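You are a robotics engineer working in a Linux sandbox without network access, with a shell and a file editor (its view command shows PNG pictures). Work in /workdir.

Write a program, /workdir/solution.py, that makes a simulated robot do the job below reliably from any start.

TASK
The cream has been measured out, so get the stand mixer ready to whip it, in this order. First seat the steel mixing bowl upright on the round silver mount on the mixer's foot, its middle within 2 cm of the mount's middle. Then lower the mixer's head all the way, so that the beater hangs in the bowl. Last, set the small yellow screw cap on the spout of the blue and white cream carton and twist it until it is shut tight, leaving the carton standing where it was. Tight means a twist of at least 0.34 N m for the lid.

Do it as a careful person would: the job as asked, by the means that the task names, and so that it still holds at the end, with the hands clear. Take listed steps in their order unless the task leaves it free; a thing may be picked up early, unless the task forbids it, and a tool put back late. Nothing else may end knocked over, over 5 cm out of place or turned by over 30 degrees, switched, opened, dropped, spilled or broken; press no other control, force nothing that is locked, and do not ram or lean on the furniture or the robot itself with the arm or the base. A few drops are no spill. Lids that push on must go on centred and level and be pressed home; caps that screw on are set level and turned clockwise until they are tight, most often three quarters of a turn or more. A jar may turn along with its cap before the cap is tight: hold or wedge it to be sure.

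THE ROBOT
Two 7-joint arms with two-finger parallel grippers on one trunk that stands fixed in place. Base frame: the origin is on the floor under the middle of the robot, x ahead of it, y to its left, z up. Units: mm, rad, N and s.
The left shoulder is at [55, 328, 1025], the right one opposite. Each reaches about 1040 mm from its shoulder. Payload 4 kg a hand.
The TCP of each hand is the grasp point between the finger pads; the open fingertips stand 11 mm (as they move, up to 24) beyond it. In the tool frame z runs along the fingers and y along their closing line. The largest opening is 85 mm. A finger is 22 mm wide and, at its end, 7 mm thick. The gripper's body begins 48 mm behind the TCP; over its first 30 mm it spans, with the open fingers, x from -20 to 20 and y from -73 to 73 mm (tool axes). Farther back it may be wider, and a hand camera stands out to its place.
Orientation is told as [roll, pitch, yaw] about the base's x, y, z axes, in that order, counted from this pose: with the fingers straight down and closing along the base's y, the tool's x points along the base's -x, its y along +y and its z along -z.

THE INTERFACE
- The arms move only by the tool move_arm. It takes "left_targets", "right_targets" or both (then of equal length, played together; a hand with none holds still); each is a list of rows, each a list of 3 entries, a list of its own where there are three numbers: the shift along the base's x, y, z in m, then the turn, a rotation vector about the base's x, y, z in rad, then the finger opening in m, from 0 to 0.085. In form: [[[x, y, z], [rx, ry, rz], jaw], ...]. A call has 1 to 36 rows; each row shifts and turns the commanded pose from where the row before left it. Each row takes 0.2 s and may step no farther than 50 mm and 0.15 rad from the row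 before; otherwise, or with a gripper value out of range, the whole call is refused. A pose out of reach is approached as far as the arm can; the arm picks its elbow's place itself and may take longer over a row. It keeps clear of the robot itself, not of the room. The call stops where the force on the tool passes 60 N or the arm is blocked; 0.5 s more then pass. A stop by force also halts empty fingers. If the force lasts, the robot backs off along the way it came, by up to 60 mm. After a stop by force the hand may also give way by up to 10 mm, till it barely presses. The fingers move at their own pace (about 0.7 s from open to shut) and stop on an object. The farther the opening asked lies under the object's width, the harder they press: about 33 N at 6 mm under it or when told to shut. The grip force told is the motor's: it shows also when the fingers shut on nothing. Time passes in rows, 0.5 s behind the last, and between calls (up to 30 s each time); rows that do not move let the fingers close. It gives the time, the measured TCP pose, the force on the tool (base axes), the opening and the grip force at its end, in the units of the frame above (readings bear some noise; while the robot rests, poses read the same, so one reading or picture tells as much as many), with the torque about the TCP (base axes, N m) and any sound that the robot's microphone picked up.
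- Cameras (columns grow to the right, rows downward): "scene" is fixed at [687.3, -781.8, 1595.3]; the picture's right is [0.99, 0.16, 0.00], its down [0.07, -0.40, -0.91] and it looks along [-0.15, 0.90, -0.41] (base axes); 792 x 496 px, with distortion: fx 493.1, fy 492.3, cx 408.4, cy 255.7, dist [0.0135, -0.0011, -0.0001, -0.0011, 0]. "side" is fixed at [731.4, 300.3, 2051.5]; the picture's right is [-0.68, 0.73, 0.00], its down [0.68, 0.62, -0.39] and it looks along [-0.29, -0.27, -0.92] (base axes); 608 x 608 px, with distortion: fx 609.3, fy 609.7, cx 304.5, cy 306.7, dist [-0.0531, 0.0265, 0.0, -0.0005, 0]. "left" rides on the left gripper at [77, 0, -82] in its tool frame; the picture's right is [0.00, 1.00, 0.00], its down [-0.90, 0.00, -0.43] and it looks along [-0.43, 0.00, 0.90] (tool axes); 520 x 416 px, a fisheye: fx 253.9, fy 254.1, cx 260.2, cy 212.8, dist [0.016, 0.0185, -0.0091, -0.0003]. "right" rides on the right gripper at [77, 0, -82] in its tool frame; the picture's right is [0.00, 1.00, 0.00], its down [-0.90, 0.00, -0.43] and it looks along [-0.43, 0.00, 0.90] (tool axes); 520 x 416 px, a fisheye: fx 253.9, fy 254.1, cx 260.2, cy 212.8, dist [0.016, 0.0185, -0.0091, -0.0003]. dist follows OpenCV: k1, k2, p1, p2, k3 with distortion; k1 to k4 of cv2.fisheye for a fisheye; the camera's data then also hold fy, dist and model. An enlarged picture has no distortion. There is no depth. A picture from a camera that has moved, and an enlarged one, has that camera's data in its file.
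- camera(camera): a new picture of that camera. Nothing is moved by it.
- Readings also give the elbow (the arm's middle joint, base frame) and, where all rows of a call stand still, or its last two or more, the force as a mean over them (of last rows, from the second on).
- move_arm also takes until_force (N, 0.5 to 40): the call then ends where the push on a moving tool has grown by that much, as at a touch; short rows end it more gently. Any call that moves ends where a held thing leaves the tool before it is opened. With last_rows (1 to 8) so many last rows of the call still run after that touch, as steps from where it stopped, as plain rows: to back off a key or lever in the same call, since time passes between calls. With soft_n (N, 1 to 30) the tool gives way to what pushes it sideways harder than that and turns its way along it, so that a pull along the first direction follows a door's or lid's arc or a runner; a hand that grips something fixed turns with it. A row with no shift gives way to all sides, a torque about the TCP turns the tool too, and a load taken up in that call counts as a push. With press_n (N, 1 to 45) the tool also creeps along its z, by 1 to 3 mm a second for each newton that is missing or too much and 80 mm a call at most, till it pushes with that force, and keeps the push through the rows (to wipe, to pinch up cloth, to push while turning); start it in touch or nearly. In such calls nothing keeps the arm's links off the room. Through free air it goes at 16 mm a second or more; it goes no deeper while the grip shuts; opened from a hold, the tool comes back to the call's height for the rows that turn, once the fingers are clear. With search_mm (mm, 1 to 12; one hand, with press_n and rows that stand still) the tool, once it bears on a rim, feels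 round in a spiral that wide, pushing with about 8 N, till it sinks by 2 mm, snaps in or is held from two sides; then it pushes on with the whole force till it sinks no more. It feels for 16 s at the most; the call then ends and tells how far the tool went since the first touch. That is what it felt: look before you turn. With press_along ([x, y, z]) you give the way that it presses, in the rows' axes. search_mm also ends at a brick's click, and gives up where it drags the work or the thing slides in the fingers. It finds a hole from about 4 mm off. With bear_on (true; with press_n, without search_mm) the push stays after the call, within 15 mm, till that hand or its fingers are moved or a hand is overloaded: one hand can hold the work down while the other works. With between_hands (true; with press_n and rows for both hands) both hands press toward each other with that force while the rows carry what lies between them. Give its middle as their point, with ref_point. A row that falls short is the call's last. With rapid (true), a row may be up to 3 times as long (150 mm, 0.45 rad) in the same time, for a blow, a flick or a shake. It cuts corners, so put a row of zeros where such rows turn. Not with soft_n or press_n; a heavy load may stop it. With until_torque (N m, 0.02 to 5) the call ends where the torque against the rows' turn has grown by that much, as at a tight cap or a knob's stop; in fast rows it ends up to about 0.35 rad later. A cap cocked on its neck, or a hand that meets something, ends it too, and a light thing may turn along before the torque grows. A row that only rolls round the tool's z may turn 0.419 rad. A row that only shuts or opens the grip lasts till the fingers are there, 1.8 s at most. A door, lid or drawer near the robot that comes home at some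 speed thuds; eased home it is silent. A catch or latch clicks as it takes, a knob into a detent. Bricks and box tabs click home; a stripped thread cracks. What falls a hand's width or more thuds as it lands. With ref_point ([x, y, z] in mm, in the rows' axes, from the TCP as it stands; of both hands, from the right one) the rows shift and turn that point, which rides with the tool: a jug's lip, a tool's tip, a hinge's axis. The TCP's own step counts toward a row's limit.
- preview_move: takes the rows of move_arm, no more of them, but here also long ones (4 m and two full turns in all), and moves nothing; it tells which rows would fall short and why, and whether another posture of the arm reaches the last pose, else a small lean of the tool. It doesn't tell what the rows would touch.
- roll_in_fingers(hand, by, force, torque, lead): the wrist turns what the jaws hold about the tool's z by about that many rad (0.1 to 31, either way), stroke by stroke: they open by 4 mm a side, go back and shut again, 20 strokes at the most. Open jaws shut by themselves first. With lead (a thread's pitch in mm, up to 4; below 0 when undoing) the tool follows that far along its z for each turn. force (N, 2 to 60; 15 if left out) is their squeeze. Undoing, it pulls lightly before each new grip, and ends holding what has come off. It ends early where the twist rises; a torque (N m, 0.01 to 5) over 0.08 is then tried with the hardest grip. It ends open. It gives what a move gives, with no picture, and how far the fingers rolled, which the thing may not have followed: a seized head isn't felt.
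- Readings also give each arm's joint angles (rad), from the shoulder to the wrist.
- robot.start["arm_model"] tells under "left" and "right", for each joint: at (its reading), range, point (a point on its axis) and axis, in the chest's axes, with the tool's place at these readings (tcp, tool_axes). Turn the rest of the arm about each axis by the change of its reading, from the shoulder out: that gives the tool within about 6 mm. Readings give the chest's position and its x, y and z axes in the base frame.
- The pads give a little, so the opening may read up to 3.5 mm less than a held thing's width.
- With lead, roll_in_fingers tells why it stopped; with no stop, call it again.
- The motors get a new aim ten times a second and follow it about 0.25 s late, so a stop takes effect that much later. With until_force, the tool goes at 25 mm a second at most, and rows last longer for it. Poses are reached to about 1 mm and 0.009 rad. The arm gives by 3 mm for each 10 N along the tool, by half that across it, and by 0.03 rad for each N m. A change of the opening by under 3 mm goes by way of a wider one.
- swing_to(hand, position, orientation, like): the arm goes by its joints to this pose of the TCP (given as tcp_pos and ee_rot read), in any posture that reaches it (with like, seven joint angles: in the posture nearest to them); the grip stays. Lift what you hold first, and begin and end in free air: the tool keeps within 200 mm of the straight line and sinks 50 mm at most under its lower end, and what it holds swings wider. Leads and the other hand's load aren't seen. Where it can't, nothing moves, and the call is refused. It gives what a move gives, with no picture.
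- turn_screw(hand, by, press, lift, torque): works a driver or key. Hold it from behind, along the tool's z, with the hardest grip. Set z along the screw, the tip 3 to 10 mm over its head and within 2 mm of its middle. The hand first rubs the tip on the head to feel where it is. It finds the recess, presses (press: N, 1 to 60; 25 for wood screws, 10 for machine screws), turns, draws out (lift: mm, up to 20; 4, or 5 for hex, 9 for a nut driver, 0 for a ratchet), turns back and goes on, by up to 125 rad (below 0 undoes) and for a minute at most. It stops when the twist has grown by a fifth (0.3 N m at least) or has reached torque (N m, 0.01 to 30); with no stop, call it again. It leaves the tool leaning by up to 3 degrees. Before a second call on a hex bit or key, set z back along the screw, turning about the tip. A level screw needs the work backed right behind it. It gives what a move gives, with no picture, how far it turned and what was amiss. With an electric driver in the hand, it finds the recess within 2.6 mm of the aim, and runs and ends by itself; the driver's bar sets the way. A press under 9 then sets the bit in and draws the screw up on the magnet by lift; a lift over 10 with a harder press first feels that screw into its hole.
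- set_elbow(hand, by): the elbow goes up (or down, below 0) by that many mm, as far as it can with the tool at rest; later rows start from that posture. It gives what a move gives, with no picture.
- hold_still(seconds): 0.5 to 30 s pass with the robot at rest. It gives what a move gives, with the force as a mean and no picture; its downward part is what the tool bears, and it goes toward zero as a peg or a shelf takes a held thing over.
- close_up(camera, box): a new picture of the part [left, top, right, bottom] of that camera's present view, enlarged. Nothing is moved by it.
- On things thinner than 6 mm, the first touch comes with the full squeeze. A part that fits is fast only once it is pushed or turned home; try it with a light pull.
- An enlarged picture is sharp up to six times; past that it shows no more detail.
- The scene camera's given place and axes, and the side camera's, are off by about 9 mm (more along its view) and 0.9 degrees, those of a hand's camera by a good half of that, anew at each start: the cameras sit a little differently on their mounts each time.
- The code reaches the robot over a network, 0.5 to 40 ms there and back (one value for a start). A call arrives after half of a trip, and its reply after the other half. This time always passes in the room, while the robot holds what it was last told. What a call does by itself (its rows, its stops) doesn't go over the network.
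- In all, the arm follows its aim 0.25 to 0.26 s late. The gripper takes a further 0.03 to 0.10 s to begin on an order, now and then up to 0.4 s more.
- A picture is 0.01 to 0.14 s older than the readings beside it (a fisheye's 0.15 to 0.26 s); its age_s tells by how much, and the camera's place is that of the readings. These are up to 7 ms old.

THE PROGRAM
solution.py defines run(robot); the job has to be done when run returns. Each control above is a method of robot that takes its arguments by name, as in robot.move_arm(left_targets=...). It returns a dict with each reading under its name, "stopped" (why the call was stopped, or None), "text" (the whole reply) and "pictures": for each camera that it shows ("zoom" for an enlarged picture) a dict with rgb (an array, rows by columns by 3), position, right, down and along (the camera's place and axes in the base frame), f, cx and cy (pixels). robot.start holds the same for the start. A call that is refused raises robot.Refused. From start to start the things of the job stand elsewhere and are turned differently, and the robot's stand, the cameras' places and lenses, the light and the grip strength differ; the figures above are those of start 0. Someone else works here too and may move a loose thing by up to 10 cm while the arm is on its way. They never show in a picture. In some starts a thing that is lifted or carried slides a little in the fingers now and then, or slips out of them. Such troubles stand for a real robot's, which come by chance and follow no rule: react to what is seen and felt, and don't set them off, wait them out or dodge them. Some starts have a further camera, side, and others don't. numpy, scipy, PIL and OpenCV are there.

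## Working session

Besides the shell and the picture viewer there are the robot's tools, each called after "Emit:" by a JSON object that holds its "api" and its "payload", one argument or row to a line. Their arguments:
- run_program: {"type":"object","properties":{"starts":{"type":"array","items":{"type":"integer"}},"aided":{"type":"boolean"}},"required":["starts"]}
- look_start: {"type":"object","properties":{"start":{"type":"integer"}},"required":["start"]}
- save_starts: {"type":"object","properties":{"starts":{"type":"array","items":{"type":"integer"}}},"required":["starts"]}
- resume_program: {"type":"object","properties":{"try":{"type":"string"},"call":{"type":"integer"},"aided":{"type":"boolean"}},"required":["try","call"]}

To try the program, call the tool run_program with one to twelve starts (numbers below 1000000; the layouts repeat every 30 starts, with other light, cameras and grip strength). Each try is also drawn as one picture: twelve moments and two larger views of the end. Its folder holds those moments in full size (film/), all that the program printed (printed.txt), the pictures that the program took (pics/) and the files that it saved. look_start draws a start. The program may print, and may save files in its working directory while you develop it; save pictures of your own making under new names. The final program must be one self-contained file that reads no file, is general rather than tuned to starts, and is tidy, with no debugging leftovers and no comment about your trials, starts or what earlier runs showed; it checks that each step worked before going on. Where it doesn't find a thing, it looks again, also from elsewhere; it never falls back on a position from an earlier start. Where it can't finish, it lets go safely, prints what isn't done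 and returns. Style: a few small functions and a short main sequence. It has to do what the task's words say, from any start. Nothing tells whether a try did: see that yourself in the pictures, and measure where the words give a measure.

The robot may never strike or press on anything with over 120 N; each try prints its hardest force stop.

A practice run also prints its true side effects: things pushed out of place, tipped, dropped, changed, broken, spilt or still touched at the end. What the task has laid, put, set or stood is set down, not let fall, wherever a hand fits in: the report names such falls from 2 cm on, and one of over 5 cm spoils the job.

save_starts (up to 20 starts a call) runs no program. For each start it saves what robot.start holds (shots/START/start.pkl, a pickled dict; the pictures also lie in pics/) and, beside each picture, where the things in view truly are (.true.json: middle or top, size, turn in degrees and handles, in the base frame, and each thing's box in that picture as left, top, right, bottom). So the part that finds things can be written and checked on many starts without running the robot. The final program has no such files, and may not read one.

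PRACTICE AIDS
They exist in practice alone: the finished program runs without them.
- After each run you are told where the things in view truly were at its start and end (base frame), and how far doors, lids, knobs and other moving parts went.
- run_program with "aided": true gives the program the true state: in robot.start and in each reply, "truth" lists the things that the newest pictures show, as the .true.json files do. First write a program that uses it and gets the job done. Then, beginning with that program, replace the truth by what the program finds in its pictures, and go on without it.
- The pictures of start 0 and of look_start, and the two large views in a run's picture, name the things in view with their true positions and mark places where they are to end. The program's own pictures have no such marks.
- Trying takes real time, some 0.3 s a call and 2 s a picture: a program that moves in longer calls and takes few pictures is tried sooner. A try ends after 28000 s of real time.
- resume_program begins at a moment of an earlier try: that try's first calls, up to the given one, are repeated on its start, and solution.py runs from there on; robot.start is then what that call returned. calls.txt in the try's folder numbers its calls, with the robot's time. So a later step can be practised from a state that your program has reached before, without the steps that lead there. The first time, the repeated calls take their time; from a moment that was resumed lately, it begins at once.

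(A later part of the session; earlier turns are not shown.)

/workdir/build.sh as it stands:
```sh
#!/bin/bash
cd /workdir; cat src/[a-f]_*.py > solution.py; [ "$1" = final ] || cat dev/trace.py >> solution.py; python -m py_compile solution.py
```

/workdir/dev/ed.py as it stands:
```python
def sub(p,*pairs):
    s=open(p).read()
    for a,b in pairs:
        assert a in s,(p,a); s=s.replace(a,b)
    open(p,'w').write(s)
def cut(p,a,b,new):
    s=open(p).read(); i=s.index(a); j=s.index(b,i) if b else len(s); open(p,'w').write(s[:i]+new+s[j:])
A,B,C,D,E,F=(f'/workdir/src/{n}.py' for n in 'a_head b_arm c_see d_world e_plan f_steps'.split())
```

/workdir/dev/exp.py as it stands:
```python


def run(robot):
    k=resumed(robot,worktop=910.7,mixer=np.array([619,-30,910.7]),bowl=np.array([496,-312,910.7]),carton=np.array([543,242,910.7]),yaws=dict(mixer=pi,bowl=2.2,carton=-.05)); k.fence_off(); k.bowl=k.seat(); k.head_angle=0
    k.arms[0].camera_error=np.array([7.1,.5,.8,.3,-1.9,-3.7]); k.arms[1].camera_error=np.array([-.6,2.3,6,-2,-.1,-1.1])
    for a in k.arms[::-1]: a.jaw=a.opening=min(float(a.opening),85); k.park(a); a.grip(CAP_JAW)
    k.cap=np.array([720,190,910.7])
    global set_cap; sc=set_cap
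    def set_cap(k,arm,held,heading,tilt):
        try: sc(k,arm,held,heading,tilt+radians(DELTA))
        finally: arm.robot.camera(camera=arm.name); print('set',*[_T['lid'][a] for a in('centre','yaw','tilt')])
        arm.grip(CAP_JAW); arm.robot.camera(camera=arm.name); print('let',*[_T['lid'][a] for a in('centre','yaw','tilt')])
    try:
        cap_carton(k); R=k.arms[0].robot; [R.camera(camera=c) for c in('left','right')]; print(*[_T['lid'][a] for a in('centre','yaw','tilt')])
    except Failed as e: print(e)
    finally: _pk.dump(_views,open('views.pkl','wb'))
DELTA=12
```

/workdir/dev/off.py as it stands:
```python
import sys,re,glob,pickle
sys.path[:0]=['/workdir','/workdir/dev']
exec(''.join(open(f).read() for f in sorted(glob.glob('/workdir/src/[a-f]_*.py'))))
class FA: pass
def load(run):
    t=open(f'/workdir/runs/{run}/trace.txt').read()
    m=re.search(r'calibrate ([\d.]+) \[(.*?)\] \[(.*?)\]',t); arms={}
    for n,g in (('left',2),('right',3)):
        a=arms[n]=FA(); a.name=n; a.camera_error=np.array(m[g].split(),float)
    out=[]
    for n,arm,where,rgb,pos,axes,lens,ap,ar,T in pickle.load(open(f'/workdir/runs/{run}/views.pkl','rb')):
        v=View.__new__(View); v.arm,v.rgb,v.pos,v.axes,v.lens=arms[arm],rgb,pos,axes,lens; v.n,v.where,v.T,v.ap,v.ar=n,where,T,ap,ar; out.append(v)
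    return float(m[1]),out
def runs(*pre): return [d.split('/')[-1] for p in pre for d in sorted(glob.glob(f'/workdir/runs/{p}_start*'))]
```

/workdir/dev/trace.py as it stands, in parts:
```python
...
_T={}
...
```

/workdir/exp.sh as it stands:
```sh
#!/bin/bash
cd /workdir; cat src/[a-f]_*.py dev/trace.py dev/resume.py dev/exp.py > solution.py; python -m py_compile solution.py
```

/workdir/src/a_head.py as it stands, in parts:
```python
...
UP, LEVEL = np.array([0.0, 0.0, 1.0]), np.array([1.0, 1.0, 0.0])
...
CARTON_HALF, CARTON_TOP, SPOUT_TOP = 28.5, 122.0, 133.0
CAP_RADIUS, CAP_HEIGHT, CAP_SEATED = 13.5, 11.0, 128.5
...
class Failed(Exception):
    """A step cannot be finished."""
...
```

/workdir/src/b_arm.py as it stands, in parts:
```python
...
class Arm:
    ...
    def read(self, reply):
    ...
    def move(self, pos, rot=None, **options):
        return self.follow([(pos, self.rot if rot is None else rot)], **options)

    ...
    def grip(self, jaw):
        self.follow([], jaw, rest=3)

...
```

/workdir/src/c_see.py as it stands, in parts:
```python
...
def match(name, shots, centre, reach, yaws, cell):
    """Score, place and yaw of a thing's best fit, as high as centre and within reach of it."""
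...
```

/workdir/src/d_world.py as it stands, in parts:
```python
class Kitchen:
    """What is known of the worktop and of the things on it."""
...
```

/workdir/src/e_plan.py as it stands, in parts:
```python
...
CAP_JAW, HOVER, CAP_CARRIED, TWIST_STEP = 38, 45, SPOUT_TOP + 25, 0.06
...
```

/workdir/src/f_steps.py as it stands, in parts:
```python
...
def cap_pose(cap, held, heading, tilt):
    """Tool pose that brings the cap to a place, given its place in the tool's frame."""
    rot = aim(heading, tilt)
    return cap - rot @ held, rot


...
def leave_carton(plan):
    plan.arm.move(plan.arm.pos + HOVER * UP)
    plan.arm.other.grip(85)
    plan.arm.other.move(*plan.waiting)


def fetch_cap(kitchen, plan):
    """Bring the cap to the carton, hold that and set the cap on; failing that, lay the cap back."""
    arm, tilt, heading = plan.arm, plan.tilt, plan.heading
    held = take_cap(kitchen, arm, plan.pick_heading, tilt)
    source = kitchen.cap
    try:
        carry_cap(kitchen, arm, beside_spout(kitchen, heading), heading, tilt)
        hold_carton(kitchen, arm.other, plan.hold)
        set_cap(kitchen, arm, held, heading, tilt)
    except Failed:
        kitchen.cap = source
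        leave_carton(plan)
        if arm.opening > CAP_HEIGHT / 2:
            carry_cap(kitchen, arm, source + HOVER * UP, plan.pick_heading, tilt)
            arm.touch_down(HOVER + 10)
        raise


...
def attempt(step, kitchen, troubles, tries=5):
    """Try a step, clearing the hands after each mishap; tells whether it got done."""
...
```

Emit:
{"api": "run_program", "payload": {
  "starts": [183,187,191,195,201,208],
  "aided": true
}}

```text
start 183: the program ran to its end; ended at 718 s after 438 calls; force stops 0; side effects: none; picture: runs/034_start183/film.png
truly, at the start (base frame, mm): mixer bowl middle [503.0, -244.0, 985.0], turned 90.0 degrees; stand mixer middle [688.0, 20.0, 1022.0], turned -90.0 degrees; stand mixer head middle [784.0, 20.0, 1272.0], turned to 50.0 degrees (shut 0.0, open 50.0); double cream carton middle [461.0, 214.0, 976.0], turned -91.0 degrees; microwave door middle [606.0, -494.0, 1061.0], turned to 0.0 degrees (shut 0.0, open 100.0); stand mixer beater middle [614.0, 20.0, 1234.0], turned to 0.0 degrees (shut 0.0, open 180.0); lid middle [720.0, 240.0, 915.0], turned 90.0 degrees
truly, at the end (base frame, mm): mixer bowl middle [607.0, 21.0, 1026.0], turned 160.0 degrees; stand mixer middle [688.0, 20.0, 1022.0], turned -90.0 degrees; stand mixer head middle [699.0, 20.0, 1196.0], turned to -0.0 degrees (shut 0.0, open 50.0); double cream carton middle [458.0, 213.0, 976.0], turned -84.0 degrees; microwave door middle [606.0, -494.0, 1061.0], turned to 0.0 degrees (shut 0.0, open 100.0)
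truly, parts that move: stand mixer head turns from 0 (shut) to 50 (open) degrees: 50 at the start, -0 to 50 on the way, -0 at the end; microwave door turns from 0 (shut) to 100 (open) degrees: 0 at the start, 0 to 0 on the way, 0 at the end; stand mixer beater turns from 0 (shut) to 180 (open) degrees: 0 at the start, 0 to 0 on the way, 0 at the end; microwave time dial turns from 0 (shut) to 330 (open) degrees: -0 at the start, -0 to -0 on the way, -0 at the end; microwave stop button slides from 0 (shut) to 2 (open) mm: -0 at the start, -0 to -0 on the way, -0 at the end; microwave turntable turns from 0 (shut) to 90 (open) degrees: 0 at the start, 0 to 0 on the way, 0 at the end; microwave start button slides from 0 (shut) to 2 (open) mm: -0 at the start, -0 to -0 on the way, -0 at the end; stand mixer speed dial turns from 0 (shut) to 120 (open) degrees: 0 at the start, 0 to 0 on the way, 0 at the end
The bowl is seated, 4 mm from its place on the mount.
The head is down.
INJECT belief cap [10.8 71.4]
Trouble: the cap is not where it was expected
INJECT drop carry_cap -95 [594.0, 224.0, 915.0] tilt 0
Trouble: injected slip
The cap is tight: 0.48 N m after 265 degrees.

start 187: the program ran to its end; ended at 491 s after 286 calls; force stops 0; side effects: none; picture: runs/034_start187/film.png
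truly, at the start (base frame, mm): mixer bowl middle [565.0, -323.0, 985.0], turned 90.0 degrees; stand mixer middle [738.0, -80.0, 1022.0], turned -90.0 degrees; stand mixer head middle [834.0, -80.0, 1272.0], turned to 50.0 degrees (shut 0.0, open 50.0); double cream carton middle [802.0, 227.0, 977.0], turned 144.0 degrees; microwave door middle [656.0, -594.0, 1061.0], turned to 0.0 degrees (shut 0.0, open 100.0); stand mixer beater middle [664.0, -80.0, 1234.0], turned to 0.0 degrees (shut 0.0, open 180.0)
truly, at the end (base frame, mm): mixer bowl middle [654.0, -69.0, 1026.0], turned 144.0 degrees; stand mixer middle [738.0, -80.0, 1022.0], turned -90.0 degrees; stand mixer head middle [749.0, -80.0, 1196.0], turned to -0.0 degrees (shut 0.0, open 50.0); double cream carton middle [802.0, 227.0, 977.0], turned 144.0 degrees
truly, parts that move: stand mixer head turns from 0 (shut) to 50 (open) degrees: 50 at the start, -0 to 50 on the way, -0 at the end; microwave door turns from 0 (shut) to 100 (open) degrees: 0 at the start, 0 to 0 on the way, 0 at the end; stand mixer beater turns from 0 (shut) to 180 (open) degrees: 0 at the start, 0 to 0 on the way, 0 at the end; microwave turntable turns from 0 (shut) to 90 (open) degrees: 0 at the start, 0 to 0 on the way, 0 at the end; microwave time dial turns from 0 (shut) to 330 (open) degrees: -0 at the start, -0 to -0 on the way, -0 at the end; microwave stop button slides from 0 (shut) to 2 (open) mm: -0 at the start, -0 to -0 on the way, -0 at the end; microwave start button slides from 0 (shut) to 2 (open) mm: -0 at the start, -0 to -0 on the way, -0 at the end; tap spout turns from 0 (shut) to 60 (open) degrees: 0 at the start, 0 to 0 on the way, 0 at the end
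The bowl is seated, 3 mm from its place on the mount.
The head is down.
INJECT belief cap [-62.  -29.3]
Trouble: the cap is not where it was expected
INJECT drop carry_cap -49 [778.0, 193.0, 915.0] tilt 180
Trouble: injected slip
Trouble: there is no room to get at the fallen cap
Trouble: there is no room to get at the fallen cap
Trouble: there is no room to get at the fallen cap
Not done: capping the carton, clearing the hands

start 191: the program ran to its end; ended at 705 s after 426 calls; force stops 0; side effects: none; picture: runs/034_start191/film.png
truly, at the start (base frame, mm): mixer bowl middle [465.0, -323.0, 985.0], turned 90.0 degrees; stand mixer middle [756.0, -30.0, 1022.0], turned -90.0 degrees; stand mixer head middle [852.0, -29.0, 1272.0], turned to 49.9 degrees (shut 0.0, open 50.0); double cream carton middle [611.0, 155.0, 976.0], turned 11.0 degrees; microwave door middle [556.0, -594.0, 1061.0], turned to 0.0 degrees (shut 0.0, open 100.0); lid middle [670.0, 140.0, 915.0], turned 90.0 degrees; stand mixer beater middle [682.0, -31.0, 1234.0], turned to 0.0 degrees (shut 0.0, open 180.0)
truly, at the end (base frame, mm): mixer bowl middle [671.0, -19.0, 1026.0], turned 155.0 degrees; stand mixer middle [756.0, -30.0, 1022.0], turned -90.0 degrees; stand mixer head middle [767.0, -30.0, 1196.0], turned to -0.0 degrees (shut 0.0, open 50.0); double cream carton middle [609.0, 156.0, 976.0], turned 17.0 degrees; microwave door middle [556.0, -594.0, 1061.0], turned to 0.0 degrees (shut 0.0, open 100.0)
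truly, parts that move: stand mixer head turns from 0 (shut) to 50 (open) degrees: 49.9 at the start, -0 to 49.9 on the way, -0 at the end; microwave door turns from 0 (shut) to 100 (open) degrees: 0 at the start, 0 to 0 on the way, 0 at the end; stand mixer beater turns from 0 (shut) to 180 (open) degrees: 0 at the start, 0 to 0 on the way, 0 at the end; microwave turntable turns from 0 (shut) to 90 (open) degrees: 0 at the start, 0 to 0 on the way, 0 at the end; microwave time dial turns from 0 (shut) to 330 (open) degrees: -0 at the start, -0 to -0 on the way, -0 at the end; stand mixer speed dial turns from 0 (shut) to 120 (open) degrees: 0 at the start, 0 to 0 on the way, 0 at the end; tap spout turns from 0 (shut) to 60 (open) degrees: 0 at the start, 0 to 0 on the way, 0 at the end; tap lever turns from 0 (shut) to 40 (open) degrees: -0 at the start, -0 to -0 on the way, -0 at the end
The bowl is seated, 3 mm from its place on the mount.
The head is down.
INJECT belief carton [-1.  75.2]
Trouble: something is in the left hand's way
INJECT drop carry_cap -30 [689.0, 164.0, 915.0] tilt 0
Trouble: injected slip
The cap is tight: 0.48 N m after 265 degrees.

start 195: the program ran to its end; ended at 726 s after 448 calls; force stops 0; side effects: none; picture: runs/034_start195/film.png
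truly, at the start (base frame, mm): mixer bowl middle [515.0, -273.0, 985.0], turned 90.0 degrees; stand mixer middle [688.0, -30.0, 1022.0], turned -90.0 degrees; stand mixer head middle [784.0, -30.0, 1272.0], turned to 50.0 degrees (shut 0.0, open 50.0); double cream carton middle [450.0, 33.0, 976.0], turned -174.0 degrees; microwave door middle [606.0, -544.0, 1061.0], turned to 0.0 degrees (shut 0.0, open 100.0); stand mixer beater middle [614.0, -30.0, 1234.0], turned to 0.0 degrees (shut 0.0, open 180.0); lid middle [720.0, 190.0, 915.0], turned 90.0 degrees
truly, at the end (base frame, mm): mixer bowl middle [613.0, -23.0, 1026.0], turned 131.0 degrees; stand mixer middle [688.0, -30.0, 1022.0], turned -90.0 degrees; stand mixer head middle [699.0, -30.0, 1196.0], turned to -0.0 degrees (shut 0.0, open 50.0); double cream carton middle [450.0, 33.0, 976.0], turned -174.0 degrees; microwave door middle [606.0, -544.0, 1061.0], turned to 0.0 degrees (shut 0.0, open 100.0)
truly, parts that move: stand mixer head turns from 0 (shut) to 50 (open) degrees: 50 at the start, -0 to 50 on the way, -0 at the end; microwave door turns from 0 (shut) to 100 (open) degrees: 0 at the start, 0 to 0 on the way, 0 at the end; stand mixer beater turns from 0 (shut) to 180 (open) degrees: 0 at the start, 0 to 0 on the way, 0 at the end; stand mixer speed dial turns from 0 (shut) to 120 (open) degrees: 0 at the start, 0 to 0 on the way, 0 at the end; microwave turntable turns from 0 (shut) to 90 (open) degrees: 0 at the start, 0 to 0 on the way, 0 at the end; microwave time dial turns from 0 (shut) to 330 (open) degrees: -0 at the start, -0 to -0 on the way, -0 at the end; microwave stop button slides from 0 (shut) to 2 (open) mm: -0 at the start, -0 to -0 on the way, -0 at the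 end; microwave start button slides from 0 (shut) to 2 (open) mm: -0 at the start, -0 to -0 on the way, -0 at the end
The bowl is seated, 4 mm from its place on the mount.
The head is down.
INJECT belief cap [-61.4   2.2]
Trouble: the cap is not where it was expected
INJECT drop carry_cap -114 [609.0, 153.0, 915.0] tilt 0
Trouble: injected slip
The cap is tight: 0.48 N m after 265 degrees.

start 201: the program ran to its end; ended at 850 s after 500 calls; force stops 0; side effects: none; picture: runs/034_start201/film.png
truly, at the start (base frame, mm): mixer bowl middle [515.0, -173.0, 985.0], turned 90.0 degrees; stand mixer middle [688.0, 70.0, 1022.0], turned -90.0 degrees; stand mixer head middle [784.0, 70.0, 1272.0], turned to 50.0 degrees (shut 0.0, open 50.0); double cream carton middle [469.0, 240.0, 976.0], turned 176.0 degrees; microwave door middle [606.0, -444.0, 1061.0], turned to 0.0 degrees (shut 0.0, open 100.0); stand mixer beater middle [614.0, 70.0, 1234.0], turned to 0.0 degrees (shut 0.0, open 180.0); lid middle [720.0, 290.0, 915.0], turned 90.0 degrees; microwave time dial middle [581.0, -688.0, 1067.0], turned to -0.0 degrees (shut 0.0, open 330.0); microwave stop button middle [590.0, -666.0, 959.0], slid to -0.0 (shut 0.0, open 2.0)
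truly, at the end (base frame, mm): mixer bowl middle [604.0, 70.0, 1026.0], turned 171.0 degrees; stand mixer middle [688.0, 70.0, 1022.0], turned -90.0 degrees; stand mixer head middle [699.0, 70.0, 1196.0], turned to -0.0 degrees (shut 0.0, open 50.0); double cream carton middle [468.0, 240.0, 976.0], turned -175.0 degrees; microwave door middle [606.0, -444.0, 1061.0], turned to 0.0 degrees (shut 0.0, open 100.0); lid middle [468.0, 240.0, 1041.0], turned 44.0 degrees
truly, parts that move: stand mixer head turns from 0 (shut) to 50 (open) degrees: 50 at the start, -0 to 50 on the way, -0 at the end; microwave door turns from 0 (shut) to 100 (open) degrees: 0 at the start, 0 to 0 on the way, 0 at the end; stand mixer beater turns from 0 (shut) to 180 (open) degrees: 0 at the start, 0 to 0 on the way, 0 at the end; microwave time dial turns from 0 (shut) to 330 (open) degrees: -0 at the start, -0 to -0 on the way, -0 at the end; microwave stop button slides from 0 (shut) to 2 (open) mm: -0 at the start, -0 to -0 on the way, -0 at the end; microwave turntable turns from 0 (shut) to 90 (open) degrees: 0 at the start, 0 to 0 on the way, 0 at the end; stand mixer speed dial turns from 0 (shut) to 120 (open) degrees: 0 at the start, 0 to 0 on the way, 0 at the end; microwave start button slides from 0 (shut) to 2 (open) mm: -0 at the start, -0 to -0 on the way, -0 at the end
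The bowl is seated, 3 mm from its place on the mount.
The head is down.
INJECT belief cap [-59.9 -52.2]
Trouble: the cap is not where it was expected
INJECT drop carry_cap -50 [587.0, 287.0, 915.0] tilt 180
Trouble: injected slip
The cap is tight: 0.48 N m after 265 degrees.

start 208: the program ran to its end; ended at 854 s after 500 calls; force stops 0; side effects: none; picture: runs/034_start208/film.png
truly, at the start (base frame, mm): mixer bowl middle [465.0, -223.0, 985.0], turned 90.0 degrees; stand mixer middle [710.0, -33.0, 1022.0], turned 0.0 degrees; stand mixer head middle [710.0, 63.0, 1272.0], turned to 49.9 degrees (shut 0.0, open 50.0); double cream carton middle [463.0, 266.0, 976.0], turned -130.0 degrees; microwave door middle [556.0, -494.0, 1061.0], turned to 0.0 degrees (shut 0.0, open 100.0); lid middle [670.0, 240.0, 915.0], turned 90.0 degrees; stand mixer beater middle [710.0, -107.0, 1234.0], turned to 0.0 degrees (shut 0.0, open 180.0); microwave turntable middle [737.0, -502.0, 958.0], turned to 0.0 degrees (shut 0.0, open 90.0); microwave time dial middle [531.0, -738.0, 1067.0], turned to -0.0 degrees (shut 0.0, open 330.0); microwave stop button middle [540.0, -716.0, 959.0], slid to -0.0 (shut 0.0, open 2.0)
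truly, at the end (base frame, mm): mixer bowl middle [715.0, -95.0, 1026.0], turned 45.0 degrees; stand mixer middle [710.0, -33.0, 1022.0], turned 0.0 degrees; stand mixer head middle [710.0, -22.0, 1196.0], turned to -0.0 degrees (shut 0.0, open 50.0); double cream carton middle [462.0, 266.0, 976.0], turned -120.0 degrees; microwave door middle [556.0, -494.0, 1061.0], turned to 0.0 degrees (shut 0.0, open 100.0); lid middle [462.0, 266.0, 1041.0], turned 140.0 degrees; microwave time dial middle [531.0, -738.0, 1067.0], turned to -0.0 degrees (shut 0.0, open 330.0)
truly, parts that move: stand mixer head turns from 0 (shut) to 50 (open) degrees: 49.9 at the start, -0 to 49.9 on the way, -0 at the end; microwave door turns from 0 (shut) to 100 (open) degrees: 0 at the start, 0 to 0 on the way, 0 at the end; stand mixer beater turns from 0 (shut) to 180 (open) degrees: 0 at the start, 0 to 0 on the way, 0 at the end; microwave turntable turns from 0 (shut) to 90 (open) degrees: 0 at the start, 0 to 0 on the way, 0 at the end; microwave time dial turns from 0 (shut) to 330 (open) degrees: -0 at the start, -0 to -0 on the way, -0 at the end; microwave stop button slides from 0 (shut) to 2 (open) mm: -0 at the start, -0 to -0 on the way, -0 at the end; stand mixer speed dial turns from 0 (shut) to 120 (open) degrees: 0 at the start, 0 to 0 on the way, 0 at the end; tap spout turns from 0 (shut) to 60 (open) degrees: 0 at the start, 0 to 0 on the way, 0 at the end
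The bowl is seated, 6 mm from its place on the mount.
The head is down.
INJECT belief cap [87.8  1.7]
Trouble: the cap is not where it was expected
INJECT drop carry_cap -1 [558.0, 281.0, 915.0] tilt 180
Trouble: injected slip
The cap is tight: 0.48 N m after 258 degrees.
```

```bash
cd /workdir && for f in $(grep -l "left the tool" runs/*/trace.txt); do echo $f; grep "^#" $f | grep -m1 -B4 "left the tool" | sed 's/ T\[[^]]*\]//' | cut -c1-150; done; grep -A12 "INJECT carton" runs/034_start191/trace.txt | head -3 | cut -c1-150;  grep -m1 -B5 "FAILED" runs/034_start191/trace.txt | cut -c1-170
```

```text
runs/016_start0/trace.txt
#411 634.2 l tighten_cap/grip [ 602.2  277.8 1066.8] F[-0.4  0.   0.2] o37.8 g0.0
#412 636.7 l tighten_cap [ 602.3  277.8 1066.8] F[0.3 0.4 0.1] o37.8 g0.1
#413 637.8 l tighten_cap/move [ 603.5  278.3 1066.7] F[ 0.4 -0.5  0.1] o37.8 g0.1
#414 639.3 l tighten_cap/grip [ 603.6  278.1 1070.8] F[-0.3  0.   7.3] o0.0 g23.2
#415 641.1 l tighten_cap [ 602.9  276.8 1071.3] F[-0.2  0.6  0.4] o0.0 g27.0 stopped in row 7 (left hand): the held thing left the tool; the commanded
runs/020_start111/trace.txt
#121 252.4 r take_cap/grip [710.5 288.  937. ] F[ 0.  -0.4  2.2] o27.4 g29.8
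#122 255.1 r take_cap/move [709.4 288.2 979.7] F[-0.1  0.1 -0.6] o27.4 g29.7
#123 258.4 r travel/glide/move [649.1 287.7 980.8] F[0.3 0.  0.1] o27.4 g29.9
#124 260.9 r travel/swing [ 611.7  298.3 1122.3] F[-0.2  0.9  0.6] o27.4 g29.0
#125 262.9 r travel/swing [ 565.5  294.6 1247.3] F[ 0.1  0.6 -0.7] o0.0 g24.1 heard: thud stopped (right hand): the held thing left the tool; the comm
runs/021_start130/trace.txt
#120 243.3 r take_cap/move [715.3 187.2 949.9] F[-0.9 -1.2  0. ] o38.3 g0.1
#121 246.3 r take_cap/touch_down/move [715.9 187.8 934.8] F[ 0.2 -0.2  1.2] o38.3 g0.1 stopped in row 12 (right hand): the force on the tool changed b
#122 247.4 r take_cap/move [714.9 186.6 938.1] F[-0.6 -0.7 -0.3] o38.3 g0.0
#123 248.8 r take_cap/grip [714.9 186.6 938.1] F[0.9 0.1 0. ] o27.3 g34.6
#124 251.4 r take_cap/glide/move [716.  186.9 981.4] F[0.3 0.6 0.7] o0.2 g27.5 stopped in row 7 (right hand): the held thing left the tool; the comman
runs/022_start141/trace.txt
#139 285.4 r take_cap/move [708.  287.6 936.8] F[0.3 0.5 0.1] o37.8 g0.0
#140 286.6 r take_cap/grip [708.  287.6 937. ] F[0.3 0.3 0.4] o27.3 g29.4
#141 289.3 r take_cap/glide/move [708.6 287.2 981.1] F[0.3 0.4 0.2] o27.3 g29.8
#142 294.2 r carry_cap/glide/move [ 621.8  289.5 1027.2] F[-0.2  0.2 -0.7] o27.3 g30.4
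#143 296.6 r carry_cap/glide/move [ 586.4  279.7 1045.5] F[-0.1 -0.3  0.6] o0.0 g24.1 heard: thud stopped in row 5 (right hand): the held thing left t
runs/024_start155/trace.txt
#59 108.8 r carry_bowl/move [ 566.5 -159.2 1152.7] F[ 1.5 -2.1  0.8] o22.8 g1.5
#60 110.1 r carry_bowl/grip [ 567.1 -159.8 1156.4] F[ 2.3 -4.3  7.3] o4.3 g30.2
#63 112.3 r carry_bowl [ 556.  -182.9 1149.2] F[ 1.3 -2.1 -0.6] o4.1 g29.4 stopped in row 5 (right hand): the force on the tool changed by as much as 
#64 113.7 r carry_bowl/set_bowl_down/touch_down [ 556.6 -183.6 1148.3] F[ 0.5 -2.1 -0.4] o4.1 g29.6 stopped in row 4 (right hand): the force on the to
#65 118.3 r carry_bowl/set_bowl_down [ 549.1 -192.4 1157.2] F[-0.1  0.7  0.3] o0.0 g25.7 stopped in row 21 (right hand): the held thing left the tool;
runs/030_start140/trace.txt
#127 567.5 l cap_is_upright/travel/swing [ 719.7  182.9 1095.1] F[-0.1 -0.3 -0.5] o38.5 g0.1 [0.312, 0.438, 0.009, 1.368, 0.305, 0.686, -0.482]
#130 569.9 l take_cap/grip [ 719.6  183.3 1095. ] F[0.  0.2 0.4] o38.5 g0.1
#131 572.0 l take_cap/travel/swing [724.6 179.5 987.2] F[0.1 0.1 0.1] o38.5 g0.2 [0.19, 0.6, -0.021, 1.344, -0.044, 0.686, -0.037]
#132 574.0 l take_cap/travel/swing [737.7 176.5 930.5] F[-2.1  1.5 28.7] o43.3 g5.6 [0.047, 0.74, -0.073, 1.288, -0.389, 0.723, 0.415]
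#133 575.6 l take_cap/travel/swing [734.9 177.9 933.7] F[-1.5  0.5  2.7] o40.9 g0.1 stopped (left hand): the held thing left the tool; the commanded p
INJECT carton
   best screw on the cap ease 12
   plan_cap left 70.0 twist [  0.  80. 100.] hold [30. 82.] 60.0
#107 227.7 l fetch_cap/take_cap/travel [ 610.5  215.5 1264.2] F[-0.2  0.3 -0.4] T[-0.01, 0.0, -0.03] o38.1 g0.0 [0.052, 0.38, -0.07, 0.771, -0.176, 1.595, -0.611]
#108 229.7 l fetch_cap/take_cap/travel [ 639.6  187.6 1149.9] F[-0.2 -0.3 -0.1] T[0.01, -0.03, 0.0] o38.1 g0.0 [0.173, 0.579, -0.023, 0.752, -0.096, 1.611, -1.052]
#109 232.2 l fetch_cap/take_cap/travel [ 645.3  156.6 1036.9] F[-0.8  0.4  5.7] T[-0.05, -0.02, -0.03] o43.0 g2.8 [0.298, 0.771, 0.04, 0.735, -0.031, 1.627, -1.496]
#110 233.9 l fetch_cap/take_cap/travel [ 652.9  151.7 1026.4] F[ 0.6 -0.1  5. ] T[-0.01, 0.04, -0.01] o44.0 g1.3 stopped in row 3 (left hand): the force on the tool chang
#111 235.0 l fetch_cap/take_cap/travel [ 654.1  150.7 1027.1] F[0.7 0.7 5.7] T[-0.03, 0.03, -0.01] o44.4 g1.4 stopped in row 2 (left hand): the force on the tool changed 
!! FAILED something is in the left hand's way
```

```bash
cd /workdir && python - <<'E'
exec(open('dev/ed.py').read())
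sub(F,('''    """Bring the cap to the carton, hold that and set the cap on; failing that, lay the cap back."""
''','''    """Bring the cap to the carton, hold that and set the cap on.

    Failing that, lay the cap back. If it was lost, the spout is the first place to look for it.
    """
'''),('''        kitchen.cap = source
        leave_carton(plan)
        if arm.opening > CAP_HEIGHT / 2:
''','''        kitchen.cap = kitchen.carton + CAP_SEATED * UP
        leave_carton(plan)
        if arm.opening > CAP_HEIGHT / 2:
            kitchen.cap = source
'''))
cut(F,'def run(robot):',None,'''def run(robot):
    kitchen, troubles = Kitchen(robot), (Failed, robot.Refused)
    steps = {"finding the things": survey, "seating the bowl": seat_bowl,
             "lowering the head": lower_head, "capping the carton": cap_carton}
    for done, step in enumerate(steps.values()):
        if not attempt(step, kitchen, troubles):
            print("Not done:", ", ".join(list(steps)[done:]))
            return
    if not attempt(let_go, kitchen, troubles):
        print("Not done: taking the hands away")
''')
s=open('dev/exp.py').read()
s=s[:s.index('    global set_cap')]+'''    global set_cap; sc=set_cap
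    def set_cap(k,arm,held,heading,tilt):
        global set_cap; set_cap=sc
        arm.move(*cap_pose(k.carton+(SPOUT_TOP+8)*UP,held,heading,tilt)); arm.grip(CAP_JAW); arm.move(arm.pos+15*UP); arm.grip(0)
        arm.robot.camera(camera=arm.name); print('let',*[_T['lid'][a] for a in('centre','yaw','tilt')]); raise Failed('injected')
    try:
        print(attempt(cap_carton,k,(Failed,robot.Refused))); R=k.arms[0].robot; [R.camera(camera=c) for c in('left','right')]; print(*[_T['lid'][a] for a in('centre','yaw','tilt')])
    finally: _pk.dump(_views,open('views.pkl','wb'))
'''
open('dev/exp.py','w').write(s)
E
./exp.sh; python - <<'E'
exec(open('/workdir/dev/off.py').read())
o=[]
for r in runs('022','034'):
    z,vs=load(r); t=open(f'runs/{r}/trace.txt').read()
    c=np.array(re.findall(r'see carton  [\d.]+ \[(.*?)\]',t)[1].split(),float)
    o.append(max(match('cap',[[v]],c+CAP_SEATED*UP,12,np.zeros(1),2)[0] for v in vs if 'find' in v.where))
print(np.round(o,2))
E
```

```text
[0. 0. 0. 0. 0. 0. 0. 0. 0. 0. 0. 0. 0. 0. 0. 0. 0. 0.]
```

Emit:
{"api": "resume_program", "payload": {
  "try": "022_start140",
  "call": 169,
  "aided": true
}}

```text
start 140: the program ran to its end; ended at 681 s after 232 calls; force stops 0; side effects: none; picture: runs/035_start140/film.png
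truly, at the start (base frame, mm): mixer bowl middle [498.0, -294.0, 985.0], turned 90.0 degrees; stand mixer middle [688.0, -30.0, 1022.0], turned -90.0 degrees; stand mixer head middle [784.0, -30.0, 1272.0], turned to 50.0 degrees (shut 0.0, open 50.0); double cream carton middle [543.0, 242.0, 976.0], turned 177.0 degrees; microwave door middle [606.0, -544.0, 1061.0], turned to 0.0 degrees (shut 0.0, open 100.0); stand mixer beater middle [614.0, -30.0, 1234.0], turned to 0.0 degrees (shut 0.0, open 180.0); lid middle [720.0, 190.0, 915.0], turned 90.0 degrees
truly, at the end (base frame, mm): mixer bowl middle [607.0, -19.0, 1026.0], turned 125.0 degrees; stand mixer middle [688.0, -30.0, 1022.0], turned -90.0 degrees; stand mixer head middle [699.0, -30.0, 1196.0], turned to -0.0 degrees (shut 0.0, open 50.0); double cream carton middle [540.0, 243.0, 976.0], turned -174.0 degrees; lid middle [540.0, 243.0, 1041.0], turned -104.0 degrees; stand mixer beater middle [618.0, -30.0, 1041.0], turned to 0.0 degrees (shut 0.0, open 180.0); stand mixer speed dial middle [773.0, -103.0, 1198.0], turned to 0.0 degrees (shut 0.0, open 120.0)
truly, parts that move: stand mixer head turns from 0 (shut) to 50 (open) degrees: 50 at the start, -0 to 50 on the way, -0 at the end; microwave door turns from 0 (shut) to 100 (open) degrees: 0 at the start, 0 to 0 on the way, 0 at the end; stand mixer beater turns from 0 (shut) to 180 (open) degrees: 0 at the start, 0 to 0 on the way, 0 at the end; stand mixer speed dial turns from 0 (shut) to 120 (open) degrees: 0 at the start, 0 to 0 on the way, 0 at the end; tap lever turns from 0 (shut) to 40 (open) degrees: -0 at the start, -0 to -0 on the way, -0 at the end; tap spout turns from 0 (shut) to 60 (open) degrees: 0 at the start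, 0 to 0 on the way, 0 at the end
let [543.0, 243.0, 1046.0] 149.0 14
Trouble: injected
The cap is tight: 0.49 N m after 265 degrees.
True
[540.0, 243.0, 1041.0] -104.0 0
```

```bash
cd /workdir && ./build.sh final && wc -l solution.py && grep -n -i "open(\|pickle\|trial\|truth\|debug\|start " solution.py; cp -r src my/src_036
```

```text
1125 solution.py
228:        start = self.pos
232:            start = self.pos
```

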